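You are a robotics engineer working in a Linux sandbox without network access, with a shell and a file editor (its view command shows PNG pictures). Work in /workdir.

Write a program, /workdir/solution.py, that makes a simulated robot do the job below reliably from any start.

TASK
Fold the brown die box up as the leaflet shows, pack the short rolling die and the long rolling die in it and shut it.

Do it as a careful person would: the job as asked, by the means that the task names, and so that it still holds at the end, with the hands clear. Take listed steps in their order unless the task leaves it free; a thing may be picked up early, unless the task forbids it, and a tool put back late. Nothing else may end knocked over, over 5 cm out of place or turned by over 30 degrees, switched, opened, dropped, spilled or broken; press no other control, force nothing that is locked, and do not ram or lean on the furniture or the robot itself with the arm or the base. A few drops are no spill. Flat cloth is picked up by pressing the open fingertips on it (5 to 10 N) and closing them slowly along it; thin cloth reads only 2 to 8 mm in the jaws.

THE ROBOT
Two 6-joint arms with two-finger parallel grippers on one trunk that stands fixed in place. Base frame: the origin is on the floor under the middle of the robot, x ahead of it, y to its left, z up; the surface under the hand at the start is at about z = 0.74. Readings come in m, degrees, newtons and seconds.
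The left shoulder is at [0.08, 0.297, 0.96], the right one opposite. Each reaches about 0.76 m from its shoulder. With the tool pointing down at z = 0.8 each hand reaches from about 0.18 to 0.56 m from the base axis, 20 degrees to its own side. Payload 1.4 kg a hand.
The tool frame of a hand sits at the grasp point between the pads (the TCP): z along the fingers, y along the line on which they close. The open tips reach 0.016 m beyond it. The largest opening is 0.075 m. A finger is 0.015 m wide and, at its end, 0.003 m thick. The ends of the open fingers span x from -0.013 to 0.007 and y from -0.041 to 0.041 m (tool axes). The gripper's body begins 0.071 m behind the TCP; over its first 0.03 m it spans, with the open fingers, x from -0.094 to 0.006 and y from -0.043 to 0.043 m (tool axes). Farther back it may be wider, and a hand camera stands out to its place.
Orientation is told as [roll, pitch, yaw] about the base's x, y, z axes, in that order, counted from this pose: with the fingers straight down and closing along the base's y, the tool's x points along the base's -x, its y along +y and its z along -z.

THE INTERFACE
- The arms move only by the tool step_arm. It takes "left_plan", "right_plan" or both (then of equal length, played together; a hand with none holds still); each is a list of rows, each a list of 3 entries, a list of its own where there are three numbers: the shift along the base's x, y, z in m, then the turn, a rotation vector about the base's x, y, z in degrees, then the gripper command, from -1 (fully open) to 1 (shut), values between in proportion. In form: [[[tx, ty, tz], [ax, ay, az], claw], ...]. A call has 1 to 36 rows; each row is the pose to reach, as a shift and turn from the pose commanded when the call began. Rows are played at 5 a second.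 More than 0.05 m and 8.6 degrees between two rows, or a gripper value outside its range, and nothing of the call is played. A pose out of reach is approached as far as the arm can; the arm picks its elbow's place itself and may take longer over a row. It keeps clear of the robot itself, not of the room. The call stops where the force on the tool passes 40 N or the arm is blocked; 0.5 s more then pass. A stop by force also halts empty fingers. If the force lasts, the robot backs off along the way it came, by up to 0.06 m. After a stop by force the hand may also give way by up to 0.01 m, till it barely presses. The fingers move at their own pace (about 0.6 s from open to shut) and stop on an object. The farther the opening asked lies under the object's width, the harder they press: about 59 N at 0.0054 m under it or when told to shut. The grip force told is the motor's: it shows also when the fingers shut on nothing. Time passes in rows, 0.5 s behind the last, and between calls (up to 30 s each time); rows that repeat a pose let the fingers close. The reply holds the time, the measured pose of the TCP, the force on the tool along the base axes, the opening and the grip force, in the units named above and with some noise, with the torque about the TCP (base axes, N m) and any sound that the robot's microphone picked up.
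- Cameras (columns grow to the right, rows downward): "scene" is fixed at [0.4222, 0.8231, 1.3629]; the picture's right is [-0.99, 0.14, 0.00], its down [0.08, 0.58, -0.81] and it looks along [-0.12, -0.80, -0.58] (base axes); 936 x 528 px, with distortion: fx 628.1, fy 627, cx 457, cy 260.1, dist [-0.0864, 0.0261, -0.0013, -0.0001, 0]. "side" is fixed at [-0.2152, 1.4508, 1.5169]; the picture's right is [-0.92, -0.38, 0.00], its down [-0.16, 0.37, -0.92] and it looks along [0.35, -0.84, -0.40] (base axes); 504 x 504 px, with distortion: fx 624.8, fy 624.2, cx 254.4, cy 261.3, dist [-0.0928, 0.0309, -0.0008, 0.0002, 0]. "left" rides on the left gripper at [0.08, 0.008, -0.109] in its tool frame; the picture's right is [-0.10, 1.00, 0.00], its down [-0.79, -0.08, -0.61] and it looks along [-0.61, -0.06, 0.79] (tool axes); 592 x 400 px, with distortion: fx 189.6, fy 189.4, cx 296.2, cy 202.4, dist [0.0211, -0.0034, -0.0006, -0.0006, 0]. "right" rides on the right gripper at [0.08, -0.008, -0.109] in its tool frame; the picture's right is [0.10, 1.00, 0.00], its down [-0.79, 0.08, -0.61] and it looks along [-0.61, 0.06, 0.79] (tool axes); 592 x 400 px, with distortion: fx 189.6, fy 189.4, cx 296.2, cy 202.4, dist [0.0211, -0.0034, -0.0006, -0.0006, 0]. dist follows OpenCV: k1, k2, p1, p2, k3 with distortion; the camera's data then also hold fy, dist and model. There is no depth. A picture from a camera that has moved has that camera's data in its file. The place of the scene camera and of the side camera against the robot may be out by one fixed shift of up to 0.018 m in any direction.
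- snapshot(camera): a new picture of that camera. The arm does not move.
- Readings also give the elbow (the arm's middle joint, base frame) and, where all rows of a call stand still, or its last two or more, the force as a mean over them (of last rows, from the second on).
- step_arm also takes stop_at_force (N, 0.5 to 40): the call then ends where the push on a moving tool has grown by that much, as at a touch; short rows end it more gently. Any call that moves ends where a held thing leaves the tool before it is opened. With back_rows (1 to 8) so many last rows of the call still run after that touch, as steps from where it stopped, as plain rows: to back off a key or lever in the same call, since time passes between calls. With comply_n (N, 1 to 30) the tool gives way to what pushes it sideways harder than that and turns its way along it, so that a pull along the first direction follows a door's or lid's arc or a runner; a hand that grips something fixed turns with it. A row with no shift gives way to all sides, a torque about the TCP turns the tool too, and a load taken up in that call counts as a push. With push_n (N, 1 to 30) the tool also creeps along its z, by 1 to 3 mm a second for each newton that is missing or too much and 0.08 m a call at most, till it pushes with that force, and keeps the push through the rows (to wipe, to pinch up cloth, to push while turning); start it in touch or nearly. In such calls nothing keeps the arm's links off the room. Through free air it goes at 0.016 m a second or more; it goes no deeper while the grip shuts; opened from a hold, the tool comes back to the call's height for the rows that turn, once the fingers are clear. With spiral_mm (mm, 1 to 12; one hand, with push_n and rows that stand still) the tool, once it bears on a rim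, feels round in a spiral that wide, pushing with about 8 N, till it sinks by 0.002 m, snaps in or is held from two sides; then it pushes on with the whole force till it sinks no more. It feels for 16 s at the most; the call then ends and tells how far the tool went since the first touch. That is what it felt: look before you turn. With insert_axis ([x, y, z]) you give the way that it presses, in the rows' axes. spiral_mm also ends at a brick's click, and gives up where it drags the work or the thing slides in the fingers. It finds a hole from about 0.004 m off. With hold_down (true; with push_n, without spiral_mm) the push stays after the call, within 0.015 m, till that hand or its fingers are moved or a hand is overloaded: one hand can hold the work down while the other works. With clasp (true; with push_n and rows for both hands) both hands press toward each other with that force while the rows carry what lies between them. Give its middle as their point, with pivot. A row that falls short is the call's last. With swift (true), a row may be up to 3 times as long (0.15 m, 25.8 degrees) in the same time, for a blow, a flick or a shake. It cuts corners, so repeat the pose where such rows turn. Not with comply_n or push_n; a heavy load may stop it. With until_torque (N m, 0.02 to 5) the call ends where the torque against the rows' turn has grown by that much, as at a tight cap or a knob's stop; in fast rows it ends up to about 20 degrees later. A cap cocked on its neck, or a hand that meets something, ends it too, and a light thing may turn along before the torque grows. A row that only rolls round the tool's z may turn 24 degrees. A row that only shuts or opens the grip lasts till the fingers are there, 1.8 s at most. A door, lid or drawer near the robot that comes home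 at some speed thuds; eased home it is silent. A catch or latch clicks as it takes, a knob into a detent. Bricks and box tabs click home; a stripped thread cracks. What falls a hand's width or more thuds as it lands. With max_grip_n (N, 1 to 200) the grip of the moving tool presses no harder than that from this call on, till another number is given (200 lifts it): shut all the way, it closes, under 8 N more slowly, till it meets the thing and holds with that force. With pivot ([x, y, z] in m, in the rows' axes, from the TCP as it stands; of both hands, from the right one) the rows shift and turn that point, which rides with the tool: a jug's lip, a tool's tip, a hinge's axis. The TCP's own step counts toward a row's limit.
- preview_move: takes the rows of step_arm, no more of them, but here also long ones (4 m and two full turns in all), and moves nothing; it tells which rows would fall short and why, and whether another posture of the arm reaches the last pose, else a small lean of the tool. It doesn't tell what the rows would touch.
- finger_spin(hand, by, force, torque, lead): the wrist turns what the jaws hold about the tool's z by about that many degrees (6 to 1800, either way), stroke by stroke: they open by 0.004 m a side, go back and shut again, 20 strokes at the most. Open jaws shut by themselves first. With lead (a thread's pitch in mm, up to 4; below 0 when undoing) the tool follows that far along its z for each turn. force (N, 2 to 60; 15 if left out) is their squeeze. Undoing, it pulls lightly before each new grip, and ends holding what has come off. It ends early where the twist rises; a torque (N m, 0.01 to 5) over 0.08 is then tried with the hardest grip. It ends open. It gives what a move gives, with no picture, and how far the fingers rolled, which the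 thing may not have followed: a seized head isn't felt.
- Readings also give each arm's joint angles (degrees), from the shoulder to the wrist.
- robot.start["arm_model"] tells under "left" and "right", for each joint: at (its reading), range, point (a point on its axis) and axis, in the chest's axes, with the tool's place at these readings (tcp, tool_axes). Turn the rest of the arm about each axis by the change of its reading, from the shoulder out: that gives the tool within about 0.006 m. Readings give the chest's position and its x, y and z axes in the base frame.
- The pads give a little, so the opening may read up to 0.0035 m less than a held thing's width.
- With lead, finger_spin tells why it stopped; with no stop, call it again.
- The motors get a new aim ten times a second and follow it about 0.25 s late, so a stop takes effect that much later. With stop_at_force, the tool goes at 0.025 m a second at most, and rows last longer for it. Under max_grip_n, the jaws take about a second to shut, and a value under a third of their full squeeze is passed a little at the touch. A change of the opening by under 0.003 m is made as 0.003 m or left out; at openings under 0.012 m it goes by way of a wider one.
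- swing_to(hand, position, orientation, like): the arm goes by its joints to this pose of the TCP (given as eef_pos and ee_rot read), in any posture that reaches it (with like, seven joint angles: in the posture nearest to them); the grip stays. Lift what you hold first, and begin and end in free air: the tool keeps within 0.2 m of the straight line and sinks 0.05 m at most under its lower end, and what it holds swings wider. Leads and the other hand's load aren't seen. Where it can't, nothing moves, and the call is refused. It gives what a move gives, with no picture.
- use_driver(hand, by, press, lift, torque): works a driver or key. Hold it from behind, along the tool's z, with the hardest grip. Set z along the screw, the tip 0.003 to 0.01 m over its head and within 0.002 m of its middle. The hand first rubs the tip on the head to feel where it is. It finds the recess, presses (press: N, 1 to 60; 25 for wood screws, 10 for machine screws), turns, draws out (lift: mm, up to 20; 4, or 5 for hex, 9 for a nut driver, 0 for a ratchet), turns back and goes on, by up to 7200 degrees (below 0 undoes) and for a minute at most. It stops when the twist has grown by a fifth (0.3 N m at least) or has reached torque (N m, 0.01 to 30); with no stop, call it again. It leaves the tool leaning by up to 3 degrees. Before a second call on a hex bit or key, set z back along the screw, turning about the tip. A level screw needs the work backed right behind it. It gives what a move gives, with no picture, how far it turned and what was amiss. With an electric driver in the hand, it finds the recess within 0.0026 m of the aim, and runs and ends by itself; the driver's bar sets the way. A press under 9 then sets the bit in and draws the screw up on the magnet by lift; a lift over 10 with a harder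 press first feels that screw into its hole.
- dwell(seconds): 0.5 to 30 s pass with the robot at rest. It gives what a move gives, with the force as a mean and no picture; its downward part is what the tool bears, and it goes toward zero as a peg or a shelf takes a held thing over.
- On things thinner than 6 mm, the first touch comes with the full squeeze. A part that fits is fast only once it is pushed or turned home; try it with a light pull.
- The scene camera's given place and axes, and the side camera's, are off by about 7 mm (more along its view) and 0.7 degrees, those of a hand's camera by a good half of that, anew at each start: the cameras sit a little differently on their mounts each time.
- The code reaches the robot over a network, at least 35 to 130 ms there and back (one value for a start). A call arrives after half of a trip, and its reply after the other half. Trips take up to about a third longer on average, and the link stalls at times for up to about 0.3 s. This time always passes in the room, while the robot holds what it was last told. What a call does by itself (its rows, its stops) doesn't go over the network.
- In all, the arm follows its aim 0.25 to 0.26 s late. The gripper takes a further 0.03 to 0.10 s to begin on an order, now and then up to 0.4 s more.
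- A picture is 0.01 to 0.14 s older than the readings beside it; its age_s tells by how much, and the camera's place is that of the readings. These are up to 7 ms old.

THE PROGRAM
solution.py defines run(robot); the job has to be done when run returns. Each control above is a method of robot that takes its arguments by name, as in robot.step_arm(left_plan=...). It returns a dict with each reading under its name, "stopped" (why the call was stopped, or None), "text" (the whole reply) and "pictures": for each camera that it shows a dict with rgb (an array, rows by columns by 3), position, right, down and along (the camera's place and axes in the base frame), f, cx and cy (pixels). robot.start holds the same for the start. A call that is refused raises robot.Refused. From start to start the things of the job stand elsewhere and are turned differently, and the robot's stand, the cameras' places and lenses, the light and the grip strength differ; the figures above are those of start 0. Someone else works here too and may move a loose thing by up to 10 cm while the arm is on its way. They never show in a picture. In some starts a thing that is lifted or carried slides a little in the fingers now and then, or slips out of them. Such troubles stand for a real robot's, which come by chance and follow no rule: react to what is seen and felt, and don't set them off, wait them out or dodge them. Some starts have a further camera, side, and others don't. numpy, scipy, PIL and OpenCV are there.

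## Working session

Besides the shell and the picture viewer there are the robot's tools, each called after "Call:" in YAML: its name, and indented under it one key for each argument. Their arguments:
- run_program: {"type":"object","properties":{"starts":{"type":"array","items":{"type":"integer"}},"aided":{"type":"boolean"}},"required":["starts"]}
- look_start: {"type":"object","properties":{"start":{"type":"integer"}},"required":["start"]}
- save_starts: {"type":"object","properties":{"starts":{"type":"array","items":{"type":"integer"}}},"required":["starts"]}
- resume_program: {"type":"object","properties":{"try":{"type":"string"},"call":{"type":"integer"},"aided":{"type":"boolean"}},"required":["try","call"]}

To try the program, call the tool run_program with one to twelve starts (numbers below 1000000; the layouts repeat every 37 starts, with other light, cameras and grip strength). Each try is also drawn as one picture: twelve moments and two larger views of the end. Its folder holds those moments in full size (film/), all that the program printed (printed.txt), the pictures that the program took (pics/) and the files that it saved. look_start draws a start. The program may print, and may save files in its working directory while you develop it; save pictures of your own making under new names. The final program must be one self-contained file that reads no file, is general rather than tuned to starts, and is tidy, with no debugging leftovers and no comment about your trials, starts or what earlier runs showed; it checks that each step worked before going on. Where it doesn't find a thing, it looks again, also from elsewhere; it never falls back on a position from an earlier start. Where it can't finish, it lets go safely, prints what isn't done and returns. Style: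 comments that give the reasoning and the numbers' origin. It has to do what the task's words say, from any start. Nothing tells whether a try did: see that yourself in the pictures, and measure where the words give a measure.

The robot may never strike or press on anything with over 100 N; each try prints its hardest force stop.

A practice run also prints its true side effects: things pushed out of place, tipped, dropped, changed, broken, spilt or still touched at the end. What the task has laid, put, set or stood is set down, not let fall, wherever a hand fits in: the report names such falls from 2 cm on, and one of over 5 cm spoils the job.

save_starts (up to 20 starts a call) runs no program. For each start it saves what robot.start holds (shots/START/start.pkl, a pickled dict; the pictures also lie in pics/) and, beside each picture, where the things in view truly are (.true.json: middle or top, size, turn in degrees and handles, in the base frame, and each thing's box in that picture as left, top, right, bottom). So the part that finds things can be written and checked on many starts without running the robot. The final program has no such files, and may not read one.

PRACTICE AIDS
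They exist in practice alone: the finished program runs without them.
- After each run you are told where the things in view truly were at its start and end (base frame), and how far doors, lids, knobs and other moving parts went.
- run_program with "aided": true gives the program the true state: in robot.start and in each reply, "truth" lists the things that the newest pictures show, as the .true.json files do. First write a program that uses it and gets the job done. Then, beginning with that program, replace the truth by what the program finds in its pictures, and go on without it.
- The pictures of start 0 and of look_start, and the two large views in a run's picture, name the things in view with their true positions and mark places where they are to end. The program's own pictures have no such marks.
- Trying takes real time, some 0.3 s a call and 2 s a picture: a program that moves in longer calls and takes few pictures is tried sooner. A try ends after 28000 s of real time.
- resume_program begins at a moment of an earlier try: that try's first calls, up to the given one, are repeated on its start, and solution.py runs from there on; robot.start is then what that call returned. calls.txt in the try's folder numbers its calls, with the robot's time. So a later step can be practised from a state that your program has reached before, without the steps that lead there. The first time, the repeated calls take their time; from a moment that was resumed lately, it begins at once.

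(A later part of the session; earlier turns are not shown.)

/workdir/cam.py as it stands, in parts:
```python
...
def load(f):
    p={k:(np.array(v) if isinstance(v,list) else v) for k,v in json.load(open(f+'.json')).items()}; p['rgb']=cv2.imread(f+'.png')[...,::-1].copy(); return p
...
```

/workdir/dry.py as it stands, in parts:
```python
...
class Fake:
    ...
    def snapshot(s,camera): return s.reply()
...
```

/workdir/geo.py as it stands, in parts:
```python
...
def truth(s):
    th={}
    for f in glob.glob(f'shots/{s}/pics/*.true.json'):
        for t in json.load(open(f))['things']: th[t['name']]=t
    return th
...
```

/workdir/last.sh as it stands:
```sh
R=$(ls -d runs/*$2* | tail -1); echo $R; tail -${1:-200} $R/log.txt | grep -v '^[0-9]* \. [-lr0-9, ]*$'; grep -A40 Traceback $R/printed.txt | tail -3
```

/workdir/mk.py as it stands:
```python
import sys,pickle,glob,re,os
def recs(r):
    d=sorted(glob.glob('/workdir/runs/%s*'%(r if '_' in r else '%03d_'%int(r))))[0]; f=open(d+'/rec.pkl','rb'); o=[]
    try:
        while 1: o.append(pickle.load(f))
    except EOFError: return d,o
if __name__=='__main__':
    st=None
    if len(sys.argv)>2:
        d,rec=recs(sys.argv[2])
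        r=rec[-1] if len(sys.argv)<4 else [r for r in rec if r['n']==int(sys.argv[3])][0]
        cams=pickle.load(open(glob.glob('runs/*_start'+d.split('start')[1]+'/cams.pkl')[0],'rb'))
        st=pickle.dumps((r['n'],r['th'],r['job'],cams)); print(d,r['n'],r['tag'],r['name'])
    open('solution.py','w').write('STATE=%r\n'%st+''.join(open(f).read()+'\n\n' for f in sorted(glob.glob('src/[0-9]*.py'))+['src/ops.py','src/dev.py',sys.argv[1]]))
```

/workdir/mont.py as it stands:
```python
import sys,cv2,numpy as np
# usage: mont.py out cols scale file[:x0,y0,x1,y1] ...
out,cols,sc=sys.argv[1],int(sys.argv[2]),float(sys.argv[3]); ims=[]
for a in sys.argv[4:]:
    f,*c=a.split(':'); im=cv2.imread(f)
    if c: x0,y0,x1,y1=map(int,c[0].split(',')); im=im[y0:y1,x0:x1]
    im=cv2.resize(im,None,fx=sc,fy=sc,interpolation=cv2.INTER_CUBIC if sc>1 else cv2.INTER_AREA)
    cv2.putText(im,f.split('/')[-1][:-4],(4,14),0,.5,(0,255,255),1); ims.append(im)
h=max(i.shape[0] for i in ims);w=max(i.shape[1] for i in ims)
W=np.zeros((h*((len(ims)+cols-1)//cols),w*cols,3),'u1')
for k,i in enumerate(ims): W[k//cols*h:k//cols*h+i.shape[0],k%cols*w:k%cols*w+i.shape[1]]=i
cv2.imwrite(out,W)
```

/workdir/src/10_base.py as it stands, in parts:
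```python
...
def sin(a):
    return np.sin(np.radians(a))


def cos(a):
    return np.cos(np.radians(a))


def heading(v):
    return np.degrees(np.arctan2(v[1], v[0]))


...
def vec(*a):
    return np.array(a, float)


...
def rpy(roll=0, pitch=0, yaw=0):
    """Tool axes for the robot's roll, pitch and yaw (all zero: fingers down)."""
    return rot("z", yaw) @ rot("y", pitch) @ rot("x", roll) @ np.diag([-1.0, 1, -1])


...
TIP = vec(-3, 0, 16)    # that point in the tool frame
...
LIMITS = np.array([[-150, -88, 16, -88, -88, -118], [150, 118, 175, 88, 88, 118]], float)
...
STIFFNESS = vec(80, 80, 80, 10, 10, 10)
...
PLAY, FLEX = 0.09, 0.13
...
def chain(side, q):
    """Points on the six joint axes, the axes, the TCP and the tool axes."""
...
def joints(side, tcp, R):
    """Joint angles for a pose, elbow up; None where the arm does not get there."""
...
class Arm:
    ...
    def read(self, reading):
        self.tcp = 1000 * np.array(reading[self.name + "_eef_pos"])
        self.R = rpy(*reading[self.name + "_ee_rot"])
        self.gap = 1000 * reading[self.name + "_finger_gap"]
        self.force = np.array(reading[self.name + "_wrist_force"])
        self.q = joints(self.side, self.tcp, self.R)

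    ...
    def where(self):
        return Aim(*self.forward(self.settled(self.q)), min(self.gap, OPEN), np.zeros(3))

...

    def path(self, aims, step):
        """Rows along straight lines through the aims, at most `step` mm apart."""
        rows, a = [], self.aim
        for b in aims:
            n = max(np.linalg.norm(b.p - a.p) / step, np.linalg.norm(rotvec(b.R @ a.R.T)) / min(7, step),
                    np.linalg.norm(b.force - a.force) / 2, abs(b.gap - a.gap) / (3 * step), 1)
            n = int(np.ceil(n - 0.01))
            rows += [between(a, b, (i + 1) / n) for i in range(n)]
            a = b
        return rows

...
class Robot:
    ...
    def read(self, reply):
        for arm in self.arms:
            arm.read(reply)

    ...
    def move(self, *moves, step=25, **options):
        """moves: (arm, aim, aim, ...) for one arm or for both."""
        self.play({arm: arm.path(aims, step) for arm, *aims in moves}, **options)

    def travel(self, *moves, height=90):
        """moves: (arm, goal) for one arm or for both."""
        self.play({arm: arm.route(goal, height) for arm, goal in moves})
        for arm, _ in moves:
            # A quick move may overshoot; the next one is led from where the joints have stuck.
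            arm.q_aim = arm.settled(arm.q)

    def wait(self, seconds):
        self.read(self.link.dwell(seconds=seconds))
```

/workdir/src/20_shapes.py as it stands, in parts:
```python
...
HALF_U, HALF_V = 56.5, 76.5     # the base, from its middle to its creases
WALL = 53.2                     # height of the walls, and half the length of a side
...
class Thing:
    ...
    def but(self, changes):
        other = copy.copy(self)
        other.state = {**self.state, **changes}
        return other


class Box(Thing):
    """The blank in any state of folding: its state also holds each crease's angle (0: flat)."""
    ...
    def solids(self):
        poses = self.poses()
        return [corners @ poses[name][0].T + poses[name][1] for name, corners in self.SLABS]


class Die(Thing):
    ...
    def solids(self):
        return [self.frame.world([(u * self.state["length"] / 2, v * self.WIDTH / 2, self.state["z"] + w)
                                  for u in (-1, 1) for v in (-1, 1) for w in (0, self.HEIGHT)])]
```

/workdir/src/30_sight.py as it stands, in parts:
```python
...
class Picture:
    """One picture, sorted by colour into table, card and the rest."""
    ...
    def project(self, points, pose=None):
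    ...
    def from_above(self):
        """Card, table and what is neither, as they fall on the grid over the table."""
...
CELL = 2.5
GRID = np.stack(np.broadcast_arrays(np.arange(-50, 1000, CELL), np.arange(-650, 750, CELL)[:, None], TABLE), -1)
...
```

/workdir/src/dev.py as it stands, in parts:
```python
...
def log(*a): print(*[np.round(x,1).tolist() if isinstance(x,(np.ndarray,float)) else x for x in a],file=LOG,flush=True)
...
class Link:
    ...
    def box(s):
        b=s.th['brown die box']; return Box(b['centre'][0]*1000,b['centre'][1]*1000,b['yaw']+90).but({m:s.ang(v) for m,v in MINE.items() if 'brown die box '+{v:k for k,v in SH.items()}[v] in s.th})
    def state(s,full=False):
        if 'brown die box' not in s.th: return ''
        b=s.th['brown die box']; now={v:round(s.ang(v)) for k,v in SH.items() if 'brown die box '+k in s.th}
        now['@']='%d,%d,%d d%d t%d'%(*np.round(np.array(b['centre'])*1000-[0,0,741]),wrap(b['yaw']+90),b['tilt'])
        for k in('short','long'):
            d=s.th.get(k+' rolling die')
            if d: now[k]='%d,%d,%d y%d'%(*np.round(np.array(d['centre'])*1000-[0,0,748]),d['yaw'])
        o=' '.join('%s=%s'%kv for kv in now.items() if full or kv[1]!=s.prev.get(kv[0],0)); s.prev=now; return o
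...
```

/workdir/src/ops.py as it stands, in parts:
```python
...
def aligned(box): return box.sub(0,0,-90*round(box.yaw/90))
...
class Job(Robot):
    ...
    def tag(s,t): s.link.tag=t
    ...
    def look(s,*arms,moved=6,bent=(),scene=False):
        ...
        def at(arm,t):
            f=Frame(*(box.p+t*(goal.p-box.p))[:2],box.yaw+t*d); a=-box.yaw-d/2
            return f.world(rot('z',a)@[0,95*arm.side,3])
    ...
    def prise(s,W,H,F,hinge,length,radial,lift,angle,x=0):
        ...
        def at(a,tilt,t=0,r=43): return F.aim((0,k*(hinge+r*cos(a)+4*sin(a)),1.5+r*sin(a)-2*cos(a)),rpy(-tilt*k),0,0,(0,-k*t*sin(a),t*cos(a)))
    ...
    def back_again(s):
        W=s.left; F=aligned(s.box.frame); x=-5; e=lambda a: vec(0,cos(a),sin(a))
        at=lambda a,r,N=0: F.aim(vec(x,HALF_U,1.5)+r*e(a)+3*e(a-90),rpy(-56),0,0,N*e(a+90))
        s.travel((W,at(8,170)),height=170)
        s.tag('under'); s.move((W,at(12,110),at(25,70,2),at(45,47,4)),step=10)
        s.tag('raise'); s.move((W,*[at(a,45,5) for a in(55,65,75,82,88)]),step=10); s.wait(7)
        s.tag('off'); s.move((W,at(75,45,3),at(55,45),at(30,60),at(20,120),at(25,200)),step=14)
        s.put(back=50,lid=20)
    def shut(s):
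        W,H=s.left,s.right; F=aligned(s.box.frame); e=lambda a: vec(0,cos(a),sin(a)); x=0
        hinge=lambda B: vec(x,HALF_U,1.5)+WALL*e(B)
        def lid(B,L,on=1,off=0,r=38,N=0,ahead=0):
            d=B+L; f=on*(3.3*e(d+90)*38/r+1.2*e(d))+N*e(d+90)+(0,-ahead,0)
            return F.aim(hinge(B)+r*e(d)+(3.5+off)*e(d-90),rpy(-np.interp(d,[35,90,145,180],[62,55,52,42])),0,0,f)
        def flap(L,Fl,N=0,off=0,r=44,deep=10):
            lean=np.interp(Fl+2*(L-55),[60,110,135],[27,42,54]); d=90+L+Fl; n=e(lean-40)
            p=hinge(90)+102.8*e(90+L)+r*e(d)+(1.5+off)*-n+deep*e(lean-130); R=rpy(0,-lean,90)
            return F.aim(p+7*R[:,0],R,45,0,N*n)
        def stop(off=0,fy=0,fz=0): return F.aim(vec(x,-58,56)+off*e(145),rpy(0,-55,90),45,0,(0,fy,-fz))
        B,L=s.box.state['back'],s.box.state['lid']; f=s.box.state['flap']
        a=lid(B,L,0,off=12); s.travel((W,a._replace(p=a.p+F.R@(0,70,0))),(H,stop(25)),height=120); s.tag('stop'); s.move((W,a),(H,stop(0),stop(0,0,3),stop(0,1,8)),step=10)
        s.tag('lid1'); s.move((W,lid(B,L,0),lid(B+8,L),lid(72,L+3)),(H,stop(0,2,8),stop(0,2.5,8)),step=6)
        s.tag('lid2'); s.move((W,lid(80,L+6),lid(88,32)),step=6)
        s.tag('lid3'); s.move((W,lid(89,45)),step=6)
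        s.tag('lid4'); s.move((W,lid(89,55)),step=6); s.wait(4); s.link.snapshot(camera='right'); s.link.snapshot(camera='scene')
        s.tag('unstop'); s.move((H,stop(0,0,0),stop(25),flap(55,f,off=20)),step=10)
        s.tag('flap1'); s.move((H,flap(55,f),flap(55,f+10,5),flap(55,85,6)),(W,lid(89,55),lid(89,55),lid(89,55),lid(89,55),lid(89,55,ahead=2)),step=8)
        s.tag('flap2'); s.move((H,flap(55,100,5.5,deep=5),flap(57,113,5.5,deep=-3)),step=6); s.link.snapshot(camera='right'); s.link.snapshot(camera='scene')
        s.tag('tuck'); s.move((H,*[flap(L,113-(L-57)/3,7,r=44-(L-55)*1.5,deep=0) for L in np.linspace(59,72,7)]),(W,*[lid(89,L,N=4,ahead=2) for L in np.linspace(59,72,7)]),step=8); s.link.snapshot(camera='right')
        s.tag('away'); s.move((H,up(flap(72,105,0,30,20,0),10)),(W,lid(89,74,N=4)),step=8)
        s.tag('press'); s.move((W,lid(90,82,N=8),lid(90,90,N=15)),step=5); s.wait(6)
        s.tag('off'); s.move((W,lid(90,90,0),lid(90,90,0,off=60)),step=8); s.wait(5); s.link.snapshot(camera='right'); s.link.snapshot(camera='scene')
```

View /workdir/v/a.png

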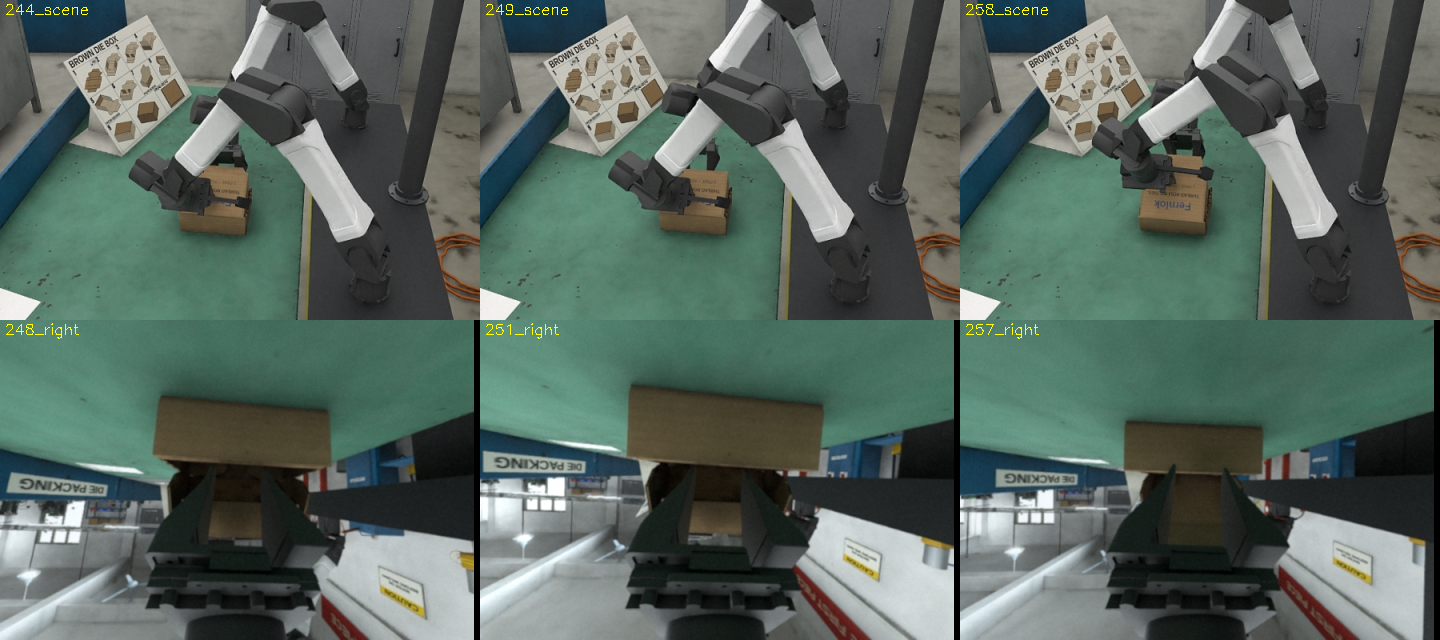

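```bash
cd /workdir
python3 - <<'EOF'
s=open('src/10_base.py').read()
s=s.replace('''    def path(self, aims, step):''','''    def compliance(self, way):
        """How far the tips give this way, in mm for each newton."""
        points, axes, _, _ = chain(self.side, self.q + self.zero)
        levers = np.cross(axes, self.aim.p - self.shift - points) @ way
        return (1 + FLEX) * (levers ** 2 / STIFFNESS).sum() / 1000

    def path(self, aims, step):''')
s=s.replace('''    def wait(self, seconds):''','''    def strive(self, *moves, tries=3):
        """moves: (arm, aim, way, least, most). The arms are soft, so each one's push along its way is raised or
        eased, between least and most newtons, until its tips are at the aim. Gives how far each falls short."""
        pushes = [(arm.aim.force - aim.force) @ way for arm, aim, way, _, _ in moves]
        for _ in range(tries):
            pushes = [np.clip(push, *move[3:]) for push, move in zip(pushes, moves)]
            self.move(*[(arm, aim._replace(force=aim.force + push * way))
                        for push, (arm, aim, way, _, _) in zip(pushes, moves)], step=6)
            short = [(aim.p - arm.where().p) @ way for arm, aim, way, _, _ in moves]
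            if max(map(abs, short)) < 1.5:
                break
            pushes = [push + miss / arm.compliance(way) for push, miss, (arm, _, way, _, _) in zip(pushes, short, moves)]
        return short

    def wait(self, seconds):''')
open('src/10_base.py','w').write(s)
s=open('src/ops.py').read()
s=s[:s.index("    def shut(s):")]
s=s.replace("s.move((W,at(12,110),at(25,70,2),at(45,47,4)),step=10)","s.move((W,at(8,110),at(12,62),at(25,47,2),at(45,45,4)),step=10)")
s+='''    def shut(s):
        W,H=s.left,s.right; F=aligned(s.box.frame); e=lambda a: vec(0,cos(a),sin(a)); x=0; r=62
        hinge=lambda B: vec(x,HALF_U,1.5)+WALL*e(B)
        def lid(B,L,N=0,off=0,ahead=0):
            d=B+L; return F.aim(hinge(B)+r*e(d)+(3.5+off)*e(d-90),rpy(-np.interp(d,[35,90,145,180],[62,55,52,42])),0,0,N*e(d+90)+ahead*e(d))
        def down(L,most,ahead=1): return W,lid(89.5,L,ahead=ahead),F.R@e(180+L),2,most
        def flap(L,Fl,off=0,N=0):
            p=hinge(90)+102.8*e(90+L)+44*e(90+L+Fl)+(0,-5-off,-10)
            return F.aim(p,rpy(np.interp(Fl,[70,110],[0,15])),0,0,(0,0,-N))
        def stop(off=0,fy=0): return F.aim((x,-61-off,44),rpy(35),0,0,(0,fy,0))
        B,L=s.box.state['back'],s.box.state['lid']; f=s.box.state['flap']
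        a=lid(B,L,0,off=12); s.travel((W,a._replace(p=a.p+F.R@(0,70,0))),(H,stop(15)),height=120); s.tag('stop'); s.move((W,a),(H,stop(0)),step=10)
        s.tag('lid1'); s.move((W,lid(B,L),lid(B+8,L+5,2),lid(72,L+12,2.3)),step=6)
        s.tag('lid2'); s.move((W,lid(82,L+15,2.4),lid(88,35,2.6,1)),(H,stop(0,1)),step=6)
        s.tag('lid3'); s.move((W,lid(89,45,2.6,1)),step=6)
        s.tag('lid4'); s.strive(down(55,8)); s.wait(3)
        a=flap(55,f,15); s.tag('unstop'); s.move((H,stop(10),stop(30)._replace(p=a.p+F.R@(0,-10,-15)),a,flap(55,f)),step=10)
        for Fl in 75,90,102,112:
            s.tag('flap'); log(s.strive(down(55,12,3),(H,flap(55,Fl,N=np.interp(Fl,[75,100],[2,0])),F.R[:,1],2,9)),W.aim.force,H.aim.force)
        s.link.snapshot(camera='right'); s.link.snapshot(camera='scene'); h=H.aim
        for L in 62,68,73:
            s.tag('tuck'); log(s.strive(down(L,20,3)),W.aim.force)
        s.tag('away'); s.move((H,h._replace(p=h.p+F.R@(0,-15,3),force=np.zeros(3)),h._replace(p=h.p+F.R@(0,-70,30),force=np.zeros(3))),(W,lid(90,74,4,ahead=1)),step=8)
        for L in 82,90:
            s.tag('press'); log(s.strive(down(L,20,0)),W.aim.force)
        s.tag('press'); s.move((W,lid(90,90,12))); s.wait(8)
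        s.tag('off'); s.move((W,lid(90,90,0),lid(90,90,0,off=90)),step=8); s.wait(8); s.link.snapshot(camera='right'); s.link.snapshot(camera='scene')
'''
open('src/ops.py','w').write(s)
EOF
cat > src/e11.py <<'EOF'
def go(L,j):
    j.look(j.right,bent=['back','lid','flap'])
    j.shut()
EOF
python3 mk.py src/e11.py 038_start22 182; python3 dry.py
```

```text
/workdir/runs/038_start22 182 open step_arm
193 flap clear 15 margin 36 finger/finger@1 T23
194 . clear 15 margin 38 finger/finger@0 T24
195 . clear 15 margin 38 finger/finger@0 T25
196 flap clear 16 margin 41 finger/finger@1 T26
197 . clear 16 margin 41 finger/finger@0 T26
198 . clear 16 margin 41 finger/finger@0 T27
199 flap clear 10 margin 41 finger/finger@1 T28
200 . clear 10 margin 41 finger/finger@0 T29
201 . clear 10 margin 41 finger/finger@0 T30
202 flap clear 5 margin 41 finger/finger@1 T31
203 . clear 5 margin 41 finger/finger@0 T32
204 . clear 5 margin 41 finger/finger@0 T32
207 tuck clear 1 margin 42 finger/finger@1 T33
208 . clear 1 margin 43 finger/finger@0 T34
209 . clear 1 margin 43 finger/finger@0 T35
210 tuck clear 0 margin 44 finger/finger@1 T36
211 . clear 0 margin 45 finger/finger@0 T37
212 . clear 0 margin 45 finger/finger@0 T37
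213 tuck clear -3 margin 47 finger/finger@0 T38
214 . clear -3 margin 47 finger/finger@0 T39
215 . clear -3 margin 47 finger/finger@0 T40
216 away clear 12 margin 43 finger/finger@0 T42
last: ['226', '.'] .
```

Call:
resume_program:
  try: "038_start22"
  call: 182
  aided: true

```text
start 22: the program ran to its end; ended at 665 s after 42 calls; force stops 0; side effects: none; picture: runs/039_start22/film.png
truly, at the start (base frame, m): brown die box middle [0.362, -0.063, 0.741], turned -86.0 degrees; short rolling die middle [0.464, 0.232, 0.748], turned -105.0 degrees; brown die box inside top [0.364, -0.063, 0.743], turned -86.0 degrees; long rolling die middle [0.285, -0.327, 0.748], turned -23.0 degrees; brown die box left side middle [0.355, 0.04, 0.741], turned to -0.0 degrees (shut 90.0, open 0.0); brown die box left front ear middle [0.272, 0.033, 0.741], turned to -0.0 degrees (shut 90.0, open 0.0); brown die box left back ear middle [0.437, 0.046, 0.741], turned to 0.0 degrees (shut 90.0, open 0.0); brown die box front wall middle [0.279, -0.07, 0.741], turned to -0.0 degrees (shut 90.0, open 0.0); brown die box right front ear middle [0.288, -0.172, 0.741], turned to -0.0 degrees (shut 90.0, open 0.0); brown die box right side middle [0.37, -0.166, 0.741], turned to -0.0 degrees (shut 90.0, open 0.0); brown die box wall top middle [0.25, -0.072, 0.741], turned to -0.0 degrees (shut 90.0, open 0.0); brown die box back wall middle [0.446, -0.057, 0.741], turned to -0.0 degrees (shut 90.0, open 0.0); brown die box left lid wing middle [0.519, 0.039, 0.741], turned to 0.0 degrees (shut 90.0, open 0.0); brown die box inner wall middle [0.22, -0.074, 0.741], turned to -0.0 degrees (shut 90.0, open 0.0); brown die box right back ear middle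 [0.453, -0.16, 0.741], turned to 0.0 degrees (shut 90.0, open 0.0); brown die box lid middle [0.523, -0.051, 0.741], turned to -0.0 degrees (shut 90.0, open 0.0)
truly, at the end (base frame, m): brown die box middle [0.387, -0.008, 0.741], turned -1.0 degrees; short rolling die middle [0.361, 0.019, 0.751], turned -180.0 degrees; long rolling die middle [0.395, -0.022, 0.751], turned 1.0 degrees; brown die box wall top middle [0.386, -0.061, 0.795], turned to 84.3 degrees (shut 90.0, open 0.0); brown die box front wall middle [0.386, -0.064, 0.768], turned to 89.5 degrees (shut 90.0, open 0.0); brown die box inner wall middle [0.387, -0.057, 0.769], turned to 94.9 degrees (shut 90.0, open 0.0); brown die box lid flap middle [0.387, -0.053, 0.766], turned to 83.8 degrees (shut 90.0, open 0.0); brown die box lid middle [0.387, -0.001, 0.791], turned to 95.9 degrees (shut 90.0, open 0.0); brown die box back wall middle [0.388, 0.05, 0.768], turned to 87.8 degrees (shut 90.0, open 0.0); brown die box right lid wing middle [0.46, -0.003, 0.772], turned to 88.4 degrees (shut 90.0, open 0.0); brown die box left lid wing middle [0.315, -0.001, 0.772], turned to 88.6 degrees (shut 90.0, open 0.0); brown die box left back ear middle [0.34, 0.046, 0.768], turned to 89.5 degrees (shut 90.0, open 0.0); brown die box right side middle [0.464, -0.008, 0.768], turned to 89.9 degrees (shut 90.0, open 0.0); brown die box left side middle [0.311, -0.007, 0.768], turned to 89.9 degrees (shut 90.0, open 0.0)
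truly, parts that move: brown die box left side turns from 90 (shut) to 0 (open) degrees: -0 at the start, -0 to 89.9 on the way, 89.9 at the end; brown die box left front ear turns from 90 (shut) to 0 (open) degrees: -0 at the start, -0 to 90 on the way, 89.6 at the end; brown die box left back ear turns from 90 (shut) to 0 (open) degrees: 0 at the start, 0 to 90.1 on the way, 89.5 at the end; brown die box front wall turns from 90 (shut) to 0 (open) degrees: -0 at the start, -0 to 90.5 on the way, 89.5 at the end; brown die box right front ear turns from 90 (shut) to 0 (open) degrees: -0 at the start, -0 to -0 on the way, -0 at the end; brown die box right side turns from 90 (shut) to 0 (open) degrees: -0 at the start, -0 to 89.9 on the way, 89.9 at the end; brown die box wall top turns from 90 (shut) to 0 (open) degrees: -0 at the start, -0 to 85 on the way, 84.3 at the end; brown die box back wall turns from 90 (shut) to 0 (open) degrees: -0 at the start, -0 to 90.5 on the way, 87.8 at the end
```

```bash
cd /workdir; sh last.sh; R=$(ls -d runs/* | tail -1)/pics; python3 mont.py v/a.png 2 0.8 $(ls $R/*scene.png | tail -2 | sed 's/$/:150,50,750,450/') $(ls $R/*right.png | tail -2)
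```

```text
runs/039_start22
   look 167 0.98 err x+4 y+2 Fl+2 Lw+5 Lb+5 Rs+3 Rw+2 Rb+5 l[0.0, 0.1, -0.4] r[-0.1, 0.2, -1.0]
184 . l-4,-2,-2 r-3,0,-1 Ls=89 Rs=89 Lf=90 Rf=90 Lb=85 Rb=86 F=90 T=84 I=95 B=41 Lid=6 Lw=89 Rw=89 Fl=62 @=387,-5,0 d90 t0 short=360,21,3 y-179 long=395,-20,3 y1
185 stop l-2,-1,0 r-1,0,-2 short=360,22,3 y-179 long=395,-19,3 y1
186 lid1 l-1,-4,3 Rb=89 B=76 Lid=14
187 lid2 l-1,-1,-2 r-1,0,-2 Lb=90 Rb=90 B=90 Lid=29
188 lid3 l-1,0,-2 Lid=41
189 lid4 l-1,0,-2 Lid=53
190 . l-1,0,-2 Lid=54
193 unstop r1,-2,-2 Fl=64
194 flap l-1,-2,0 r1,3,-7 Lid=53 Fl=83
[np.float64(-1.5812415833126472), np.float64(-2.9671720883412918)] [-0.0, -3.6, 0.1] [0.0, 2.0, -2.0]
197 flap l-1,-3,0 r1,1,-5 Fl=94
[np.float64(-1.9388918101574004), np.float64(-1.8349667627777486)] [-0.0, -3.6, 0.1] [0.0, 2.0, -0.8]
200 flap l0,-3,0 r0,0,-4 Fl=100
[np.float64(-1.8987641549015724), np.float64(0.352719990953612)] [-0.0, -3.6, 0.1] [0.0, 2.1, 0.0]
203 flap l0,-3,0 r0,-2,-4 Fl=106 short=360,21,3 y-179
204 . l0,-3,0 r0,-1,-4 Fl=108
[np.float64(-1.8748955413749018), np.float64(1.1265989828220502)] [-0.0, -3.6, 0.1] [0.0, 2.7, 0.0]
208 tuck l0,-3,7 Fl=112 @=387,-7,0 d89 t0 short=361,19,3 y-180 long=395,-22,3 y1
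210 . l0,-5,5 Lid=56 Fl=114
[np.float64(1.862331847647772)] [-0.0, -5.3, -3.6]
211 tuck l0,-6,4 Lid=63 Fl=117 @=387,-8,0 d89 t0
[np.float64(1.1818196071021339)] [-0.0, -4.8, -3.8]
212 tuck l0,-5,7 Lid=66 Fl=115
213 . l0,-6,1 B=88 Lid=74 Fl=112
[np.float64(-1.117678726283672)] [-0.0, -4.7, -5.3]
214 away l0,-5,-2 r0,-1,-2 Lb=89 B=86 Lid=80 Fl=95
215 press l-1,-2,-3 B=87 Lid=88 Fl=91
[np.float64(-3.8136622860646456)] [-0.0, -0.3, -2.2]
218 press l-1,-1,0 Lb=90 B=88 Lid=91 Rw=88 Fl=88
[np.float64(0.1935222314754126)] [-0.0, -0.0, -2.2]
219 press l-1,-3,-2 Ls=90 Lid=96 Fl=84
221 off l-1,1,-2 
```

View /workdir/v/a.png

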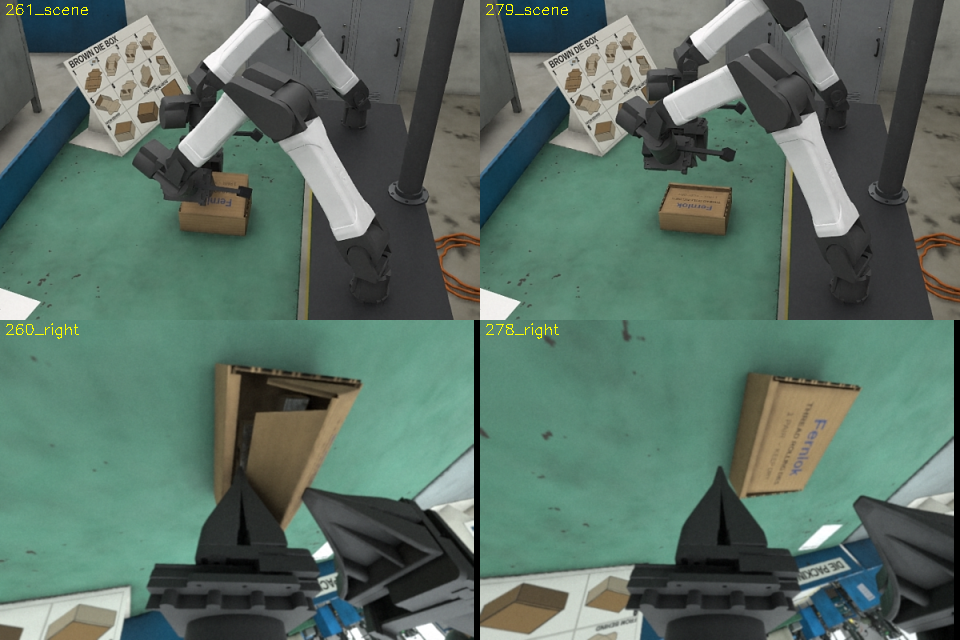

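```bash
cd /workdir
cp -r src old/src_039
cat > p2.py <<'EOF'
from lib import *
from geo import truth
ims=[]
for s in range(37):
    st=pickle.load(open('shots/%d/start.pkl'%s,'rb')); P=Picture(st['pictures']['scene'])
    px=P.project(GRID).astype(np.float32); im=cv2.remap(st['pictures']['scene']['rgb'][...,::-1].copy(),px,None,cv2.INTER_LINEAR)
    for c in 'left','right':
        Q=Picture(st['pictures'][c]); m=Q.from_above()[1]>.5; im[m&(P.from_above()[1]<.5)&(P.from_above()[0]<.5)]=(90,200,90)
    for b,col in (Box(395,40,0),(0,0,255)),(Box(390,0,90).but({'left side':90,'right side':90}),(255,0,0)):
        m=np.zeros(im.shape[:2],np.uint8)
        for so in b.solids(): cv2.fillConvexPoly(m,cv2.convexHull(((so[:,:2]-GRID[0,0,:2])/CELL).astype(np.int32)),1)
        cv2.drawContours(im,cv2.findContours(m,0,1)[0],-1,col,2)
    im=np.ascontiguousarray(im[40:480,60:360].transpose(1,0,2)[::-1,::-1]); im=cv2.resize(im,None,fx=.55,fy=.55,interpolation=cv2.INTER_AREA); cv2.putText(im,str(s),(3,14),0,.5,(0,255,255),2); ims.append(im)
ims+=[ims[0]*0]*5
cv2.imwrite('v/a.png',np.vstack([np.hstack(ims[i:i+6]) for i in range(0,42,6)]))
EOF
python3 p2.py
```

```text
(no output)
```

View /workdir/v/a.png

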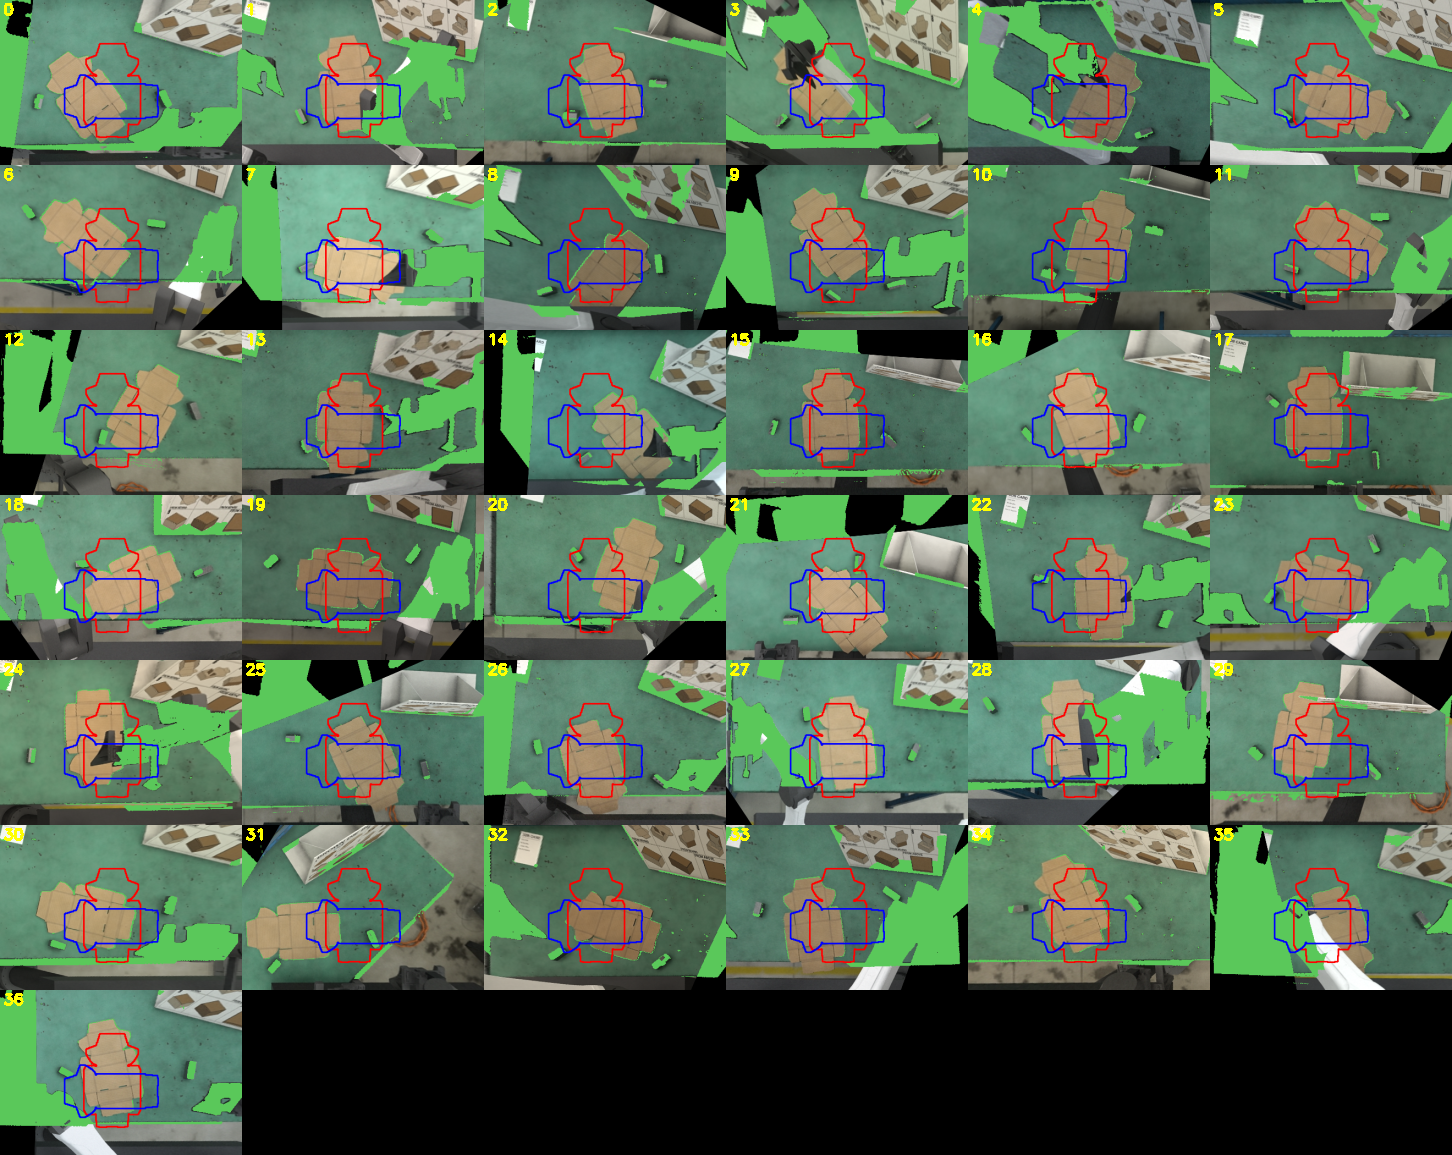

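```bash
cd /workdir; cat > p3.py <<'EOF'
from lib import *
from geo import truth
ims=[]
for s in range(0,37,2):
    st=pickle.load(open('shots/%d/start.pkl'%s,'rb')); T=truth(s)
    for c,n in ('scene','short'),('scene','long'),('left','short'),('right','long'):
        P=Picture(st['pictures'][c]); d=T.get(n+' rolling die')
        im=np.zeros((70,140,3),'u1')
        if d:
            x,y=P.project(np.array(d['centre'])*1000); rgb=st['pictures'][c]['rgb'][...,::-1].copy()
            if 0<x<rgb.shape[1] and 0<y<rgb.shape[0]:
                a=cv2.getRectSubPix(rgb,(70,70),(float(x),float(y))); m=cv2.getRectSubPix(np.dstack([255*(1-P.card-P.table),255*P.table*.5,255*P.card]).astype('u1'),(70,70),(float(x),float(y))); im=np.hstack([a,m])
        ims.append(cv2.resize(im,None,fx=1.3,fy=1.3,interpolation=cv2.INTER_CUBIC))
ims+=[ims[0]*0]*4
cv2.imwrite('v/a.png',np.vstack([np.hstack(ims[i:i+8]) for i in range(0,80,8)]))
EOF
python3 p3.py
```

```text
(no output)
```

View /workdir/v/a.png

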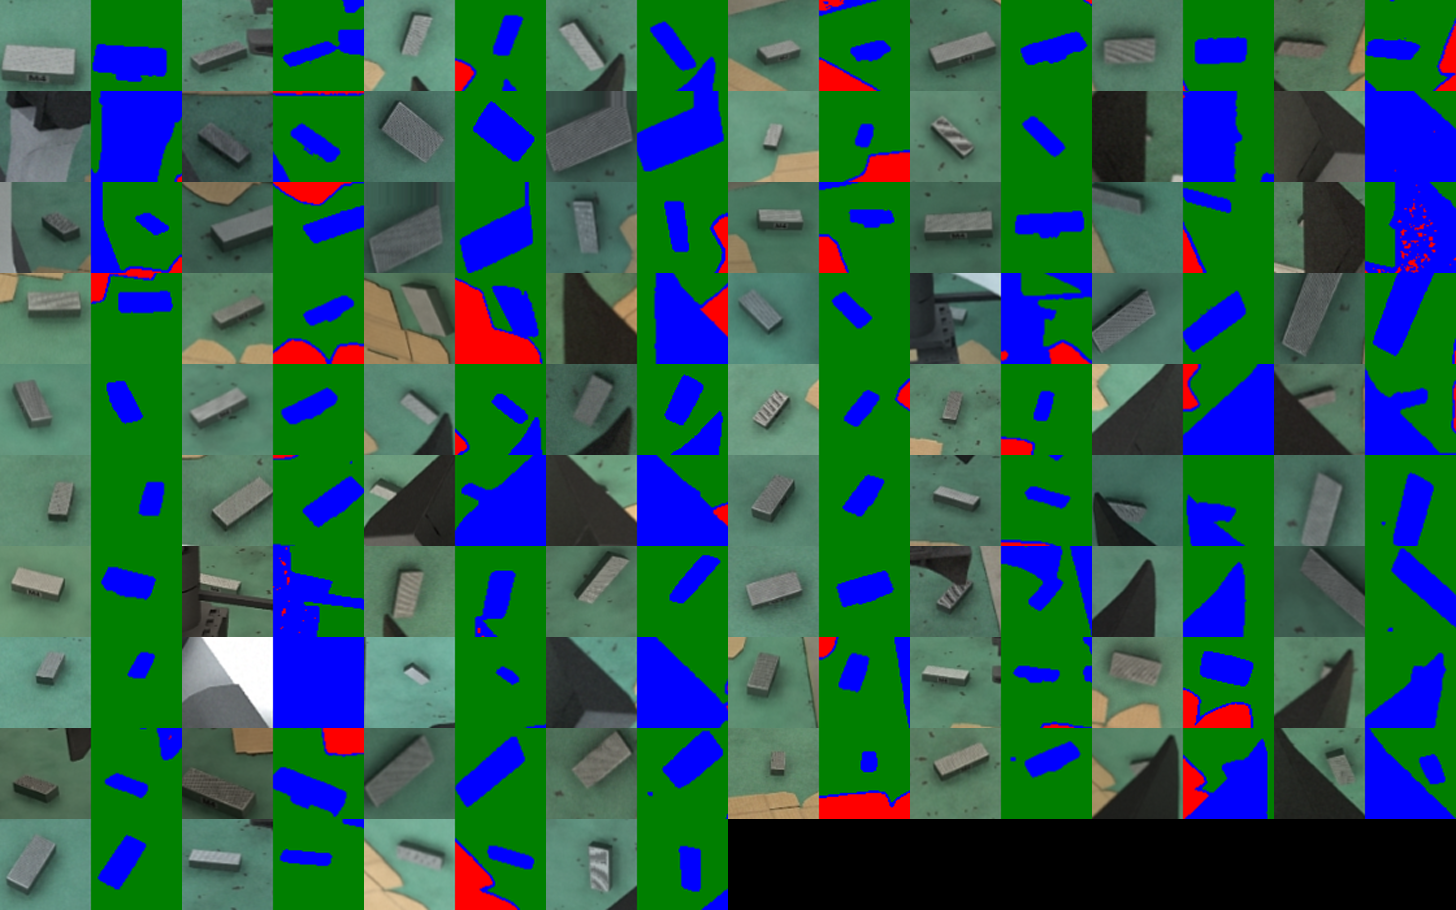

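```bash
cd /workdir; cat > p3.py <<'EOF'
from lib import *
from geo import truth
def dies(P):
    grid=GRID+[0,0,16]; px=P.project(grid).astype(np.float32); px[(grid-P.p)@P.C[:,2]<20]=-9
    grey=cv2.remap(1-P.card-P.table,px,None,cv2.INTER_LINEAR,borderValue=1)
    m=cv2.morphologyEx((grey>.5).astype(np.uint8),cv2.MORPH_OPEN,np.ones((4,4),np.uint8),anchor=(-1,-1)) if 0 else cv2.morphologyEx((grey>.5).astype(np.uint8),cv2.MORPH_OPEN,cv2.getStructuringElement(cv2.MORPH_ELLIPSE,(5,5)))
    n,lab,stats,_=cv2.connectedComponentsWithStats(m); out=[]
    for i in range(1,n):
        a=stats[i,4]*CELL**2
        if not 1100<a<3600: continue
        pts=grid[lab==i][:,:2]; c=pts.mean(0); w,v=np.linalg.eigh(np.cov(pts.T)); W,L=np.sqrt(12*w)
        out.append((c,heading(v[:,1]),L,W,a/L/W))
    return out
for s in range(37):
    st=pickle.load(open('shots/%d/start.pkl'%s,'rb')); T=truth(s); o=[]
    D={n:T.get(n+' rolling die') for n in('short','long')}
    for c in('scene','left','right'):
        for p,yaw,L,W,f in dies(Picture(st['pictures'][c])):
            if not(150<p[0]<750 and abs(p[1])<560 and 50<L<100 and 20<W<45): continue
            m=[n for n,d in D.items() if d and np.linalg.norm(np.array(d['centre'][:2])*1000-p)<45]
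            o.append('%s:%s %.0fx%.0f %.2f'%(c[0],m[0][0].upper()+'%+.0f'%((yaw-D[m[0]]['yaw']+90)%180-90) if m else '??%s'%p.round(),L,W,f))
    r=[]
    for n,d in D.items():
        if not d: r.append('?'); continue
        p=np.array(d['centre'])*1000; best=None
        for pitch in(0,-10,-20,-30,-40,10,20):
            for side in(1,-1):
                for k in(0,180):
                    R=rpy(0,pitch,d['yaw']+k); q=[joints(side,p+[0,0,h]-R@TIP,R) for h in(0,60)]
                    if all(x is not None and (x>LIMITS[0]+6).all() and (x<LIMITS[1]-6).all() for x in q) and best is None: best=(side,pitch)
        r.append('(%d,%d,%d)%s'%(p[0],p[1],(d['yaw']+90)%180-90,best))
    print(s,*r,'|',', '.join(o))
EOF
python3 p3.py
```

```text
0 (380,362,-13)(1, 0) (387,-211,27)(-1, 0) | s:S-1 61x32 1.01, l:L+5 75x30 1.02, l:S-3 60x28 1.02, r:L+0 80x31 1.01, r:S-0 60x31 1.02
1 (319,271,24)(1, 0) (503,-161,-57)(-1, 0) | s:S+2 66x33 1.02, l:L+3 92x31 1.03, l:S+4 63x30 1.02
2 (318,147,87)(1, 0) (467,-251,87)(-1, 0) | s:L+1 75x34 1.02, s:S+6 62x36 1.03, s:??[214. 218.] 83x37 0.67, l:L+2 84x31 1.02, l:S+0 62x28 1.02, r:L-0 82x37 1.02
3 (306,316,-47)(1, 0) (295,-331,-56)(-1, 0) | s:L-0 79x32 1.01, s:S+1 61x30 1.02, l:S+1 62x28 1.02, r:L+2 80x29 1.02, r:S+2 60x30 1.02
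4 (282,232,52)(1, 0) (250,-248,-69)(-1, 0) | s:L-0 78x28 1.02, l:L+1 80x29 1.01, l:S+0 63x28 1.01
5 (330,218,48)(1, 0) (344,-310,36)(-1, 0) | s:L+1 80x31 1.02, s:S+3 65x31 1.02, l:S-0 63x29 1.02, r:L-2 78x31 1.02, r:S+1 68x31 1.02
6 (630,411,35)(1, -30) (581,-168,84)(-1, -20) | s:L-2 79x30 1.02, s:S+2 62x32 1.03, l:??[527. -96.] 83x35 1.01, r:??[591. 257.] 57x33 1.01
7 (380,254,-65)(1, 0) (515,-336,51)(-1, 0) | s:L+3 76x33 1.02, s:S+0 62x28 1.01, l:S+1 62x30 1.03
8 (249,253,-72)(1, 0) (370,-251,5)(-1, 0) | s:L+1 80x30 1.01, s:S-2 65x28 1.02, r:L-2 77x27 1.01, r:S-2 59x26 1.02
9 (251,85,54)(1, 0) (301,-196,-73)(-1, 0) | s:L+0 80x29 1.02, s:S-1 63x29 1.02, l:L+0 85x29 1.01, l:S+0 63x28 1.02, r:L-4 81x30 1.02, r:S-5 60x29 1.02
10 (382,154,70)(1, 0) (562,-303,76)(-1, 0) | s:L+2 78x33 1.01, s:S+4 60x39 1.02, l:??[333. 154.] 58x23 1.02, r:??[ 236. -549.] 67x30 0.96, r:S-3 79x31 1.03
11 (372,192,74)(1, 0) (601,-209,89)None | s:L+1 78x32 1.02, s:S+0 64x29 1.02, l:??[ 556. -187.] 73x28 1.02, l:S-4 60x26 1.01
12 (382,107,-16)(1, 0) (502,-313,21)(-1, 0) | s:L+3 78x37 1.02, s:S+2 62x31 1.02, l:S-8 64x31 1.02
13 (330,235,23)(1, 0) (480,-147,36)(-1, 0) | s:S+0 61x35 1.02, l:L-2 74x31 1.02, l:S-4 62x29 1.02, r:L+2 88x32 1.02
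14 (250,110,-54)(1, 0) (270,-358,-20)(-1, 0) | s:S+1 59x26 1.02, l:L-6 85x32 1.01, l:S-4 61x27 1.02
15 (390,341,-17)(1, 0) (332,-185,48)(-1, 0) | s:L-2 77x31 1.02, s:S-2 62x27 1.01, l:L-1 78x28 1.01, l:S+1 62x28 1.01, r:L-1 78x30 1.01, r:S+2 63x32 1.01
16 (386,296,36)(1, 0) (434,-210,-26)(-1, 0) | s:L+4 77x37 1.02, s:S-1 63x29 1.03, l:??[ 411. -139.] 71x34 1.01, l:S-3 61x29 1.02, r:L-4 77x29 1.01, r:S-2 64x31 1.03
17 (523,260,49)(1, 0) (256,-208,5)(-1, 0) | s:L-1 76x28 1.02, s:S-1 62x29 1.02, r:L-1 77x29 1.01
18 (527,174,-86)(1, 0) (488,-364,-68)(-1, 0) | s:L-1 83x30 1.02, s:S+1 64x31 1.02
19 (541,401,-47)(1, 0) (577,-237,-35)(-1, -10) | s:L-0 80x33 1.02, s:S-1 65x34 1.02, l:??[ 506. -205.] 79x32 1.03
20 (556,139,37)(1, -10) (566,-327,-11)(-1, -10) | s:L+0 80x30 1.02, s:S+1 64x29 1.02, r:S+9 70x35 1.01
21 (281,254,-88)(1, 0) (536,-45,-1)(-1, -20) | s:L-1 79x28 1.01, s:S+0 61x34 1.01, l:S-3 61x28 1.02
22 (464,232,75)(1, 0) (285,-327,-23)(-1, 0) | s:L-2 80x40 1.01, s:S+1 64x30 1.02, r:L+1 80x29 1.01, r:S-2 63x27 1.02
23 (401,247,-36)(1, 0) (634,-219,20)(-1, -30) | s:L+1 79x31 1.02, s:S-2 63x31 1.02, l:S+1 60x29 1.02
24 (400,424,-7)(1, 0) (391,-162,-11)(-1, 0) | s:S-2 64x37 1.03, r:L-3 75x31 1.02
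25 (496,314,88)(1, 0) (352,-277,13)(-1, 0) | s:L+0 78x29 1.02, s:S+0 61x31 1.01, r:L+1 78x30 1.02, r:S+1 67x29 1.03
26 (455,310,12)(1, 0) (297,-251,52)(-1, 0) | s:S-0 61x31 1.03, r:L-1 76x28 1.02, r:??[476. 375.] 73x35 1.02
27 (633,183,7)(1, -30) (457,-307,-25)(-1, 0) | s:L-1 76x29 1.02, s:S+1 59x29 1.03, r:??[659. 261.] 74x35 1.03
28 (606,418,31)(1, -20) (576,-157,-69)None | s:S+2 64x29 1.03, l:??[558. -86.] 68x25 1.02, l:S+2 56x29 1.03
29 (418,341,47)(1, 0) (340,-191,43)(-1, 0) | s:??[ 190. -284.] 85x41 0.69, s:L-2 79x34 1.02, s:S-0 61x37 1.02, l:L+7 72x26 1.01, l:S+4 58x26 1.02, r:L-6 83x33 1.01, r:??[467. 364.] 73x30 1.01
30 (292,312,71)(1, 0) (464,-184,-17)(-1, 0) | s:L-3 77x42 1.01, s:S+2 64x29 1.02, l:L-1 75x39 1.03, l:S+1 66x30 1.02, r:??[ 215. -301.] 57x27 0.84, r:S+0 71x30 1.02
31 (205,410,-43)(1, 0) (330,-37,23)(1, 0) | s:L+1 78x30 1.02, s:S+2 63x30 1.01, l:L+2 79x32 1.01, l:S+1 62x28 1.02, r:L-2 82x30 1.02
32 (283,232,-55)(1, 0) (245,-245,-51)(-1, 0) | s:L-1 81x33 1.02, s:S-5 70x31 1.02, l:L-0 87x31 1.01, l:S+3 62x27 1.01, r:L-1 79x31 1.02, r:S-7 74x33 1.01
33 (464,402,-13)(1, 0) (536,-195,56)(-1, 0) | s:S-2 62x35 1.02, l:L+4 83x40 1.01, l:S+4 65x31 1.02
34 (465,269,-84)(1, 0) (490,-237,39)(-1, 0) | s:??[ 643. -516.] 53x26 0.92, s:??[ 662. -369.] 69x26 0.93, s:L+1 80x35 1.03, s:S-0 73x32 1.03, l:??[ 463. -152.] 70x34 1.02, r:L-0 74x27 1.02
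35 (451,183,50)(1, 0) (424,-394,35)(-1, 0) | l:S-2 60x29 1.02, r:L-0 78x32 1.01, r:S-1 57x26 1.03
36 (457,256,60)(1, 0) (464,-294,-10)(-1, 0) | s:L+1 78x32 1.02, s:S+2 62x27 1.02, l:S+1 58x28 1.02, r:L-0 80x28 1.01, r:S-1 69x28 1.01
```

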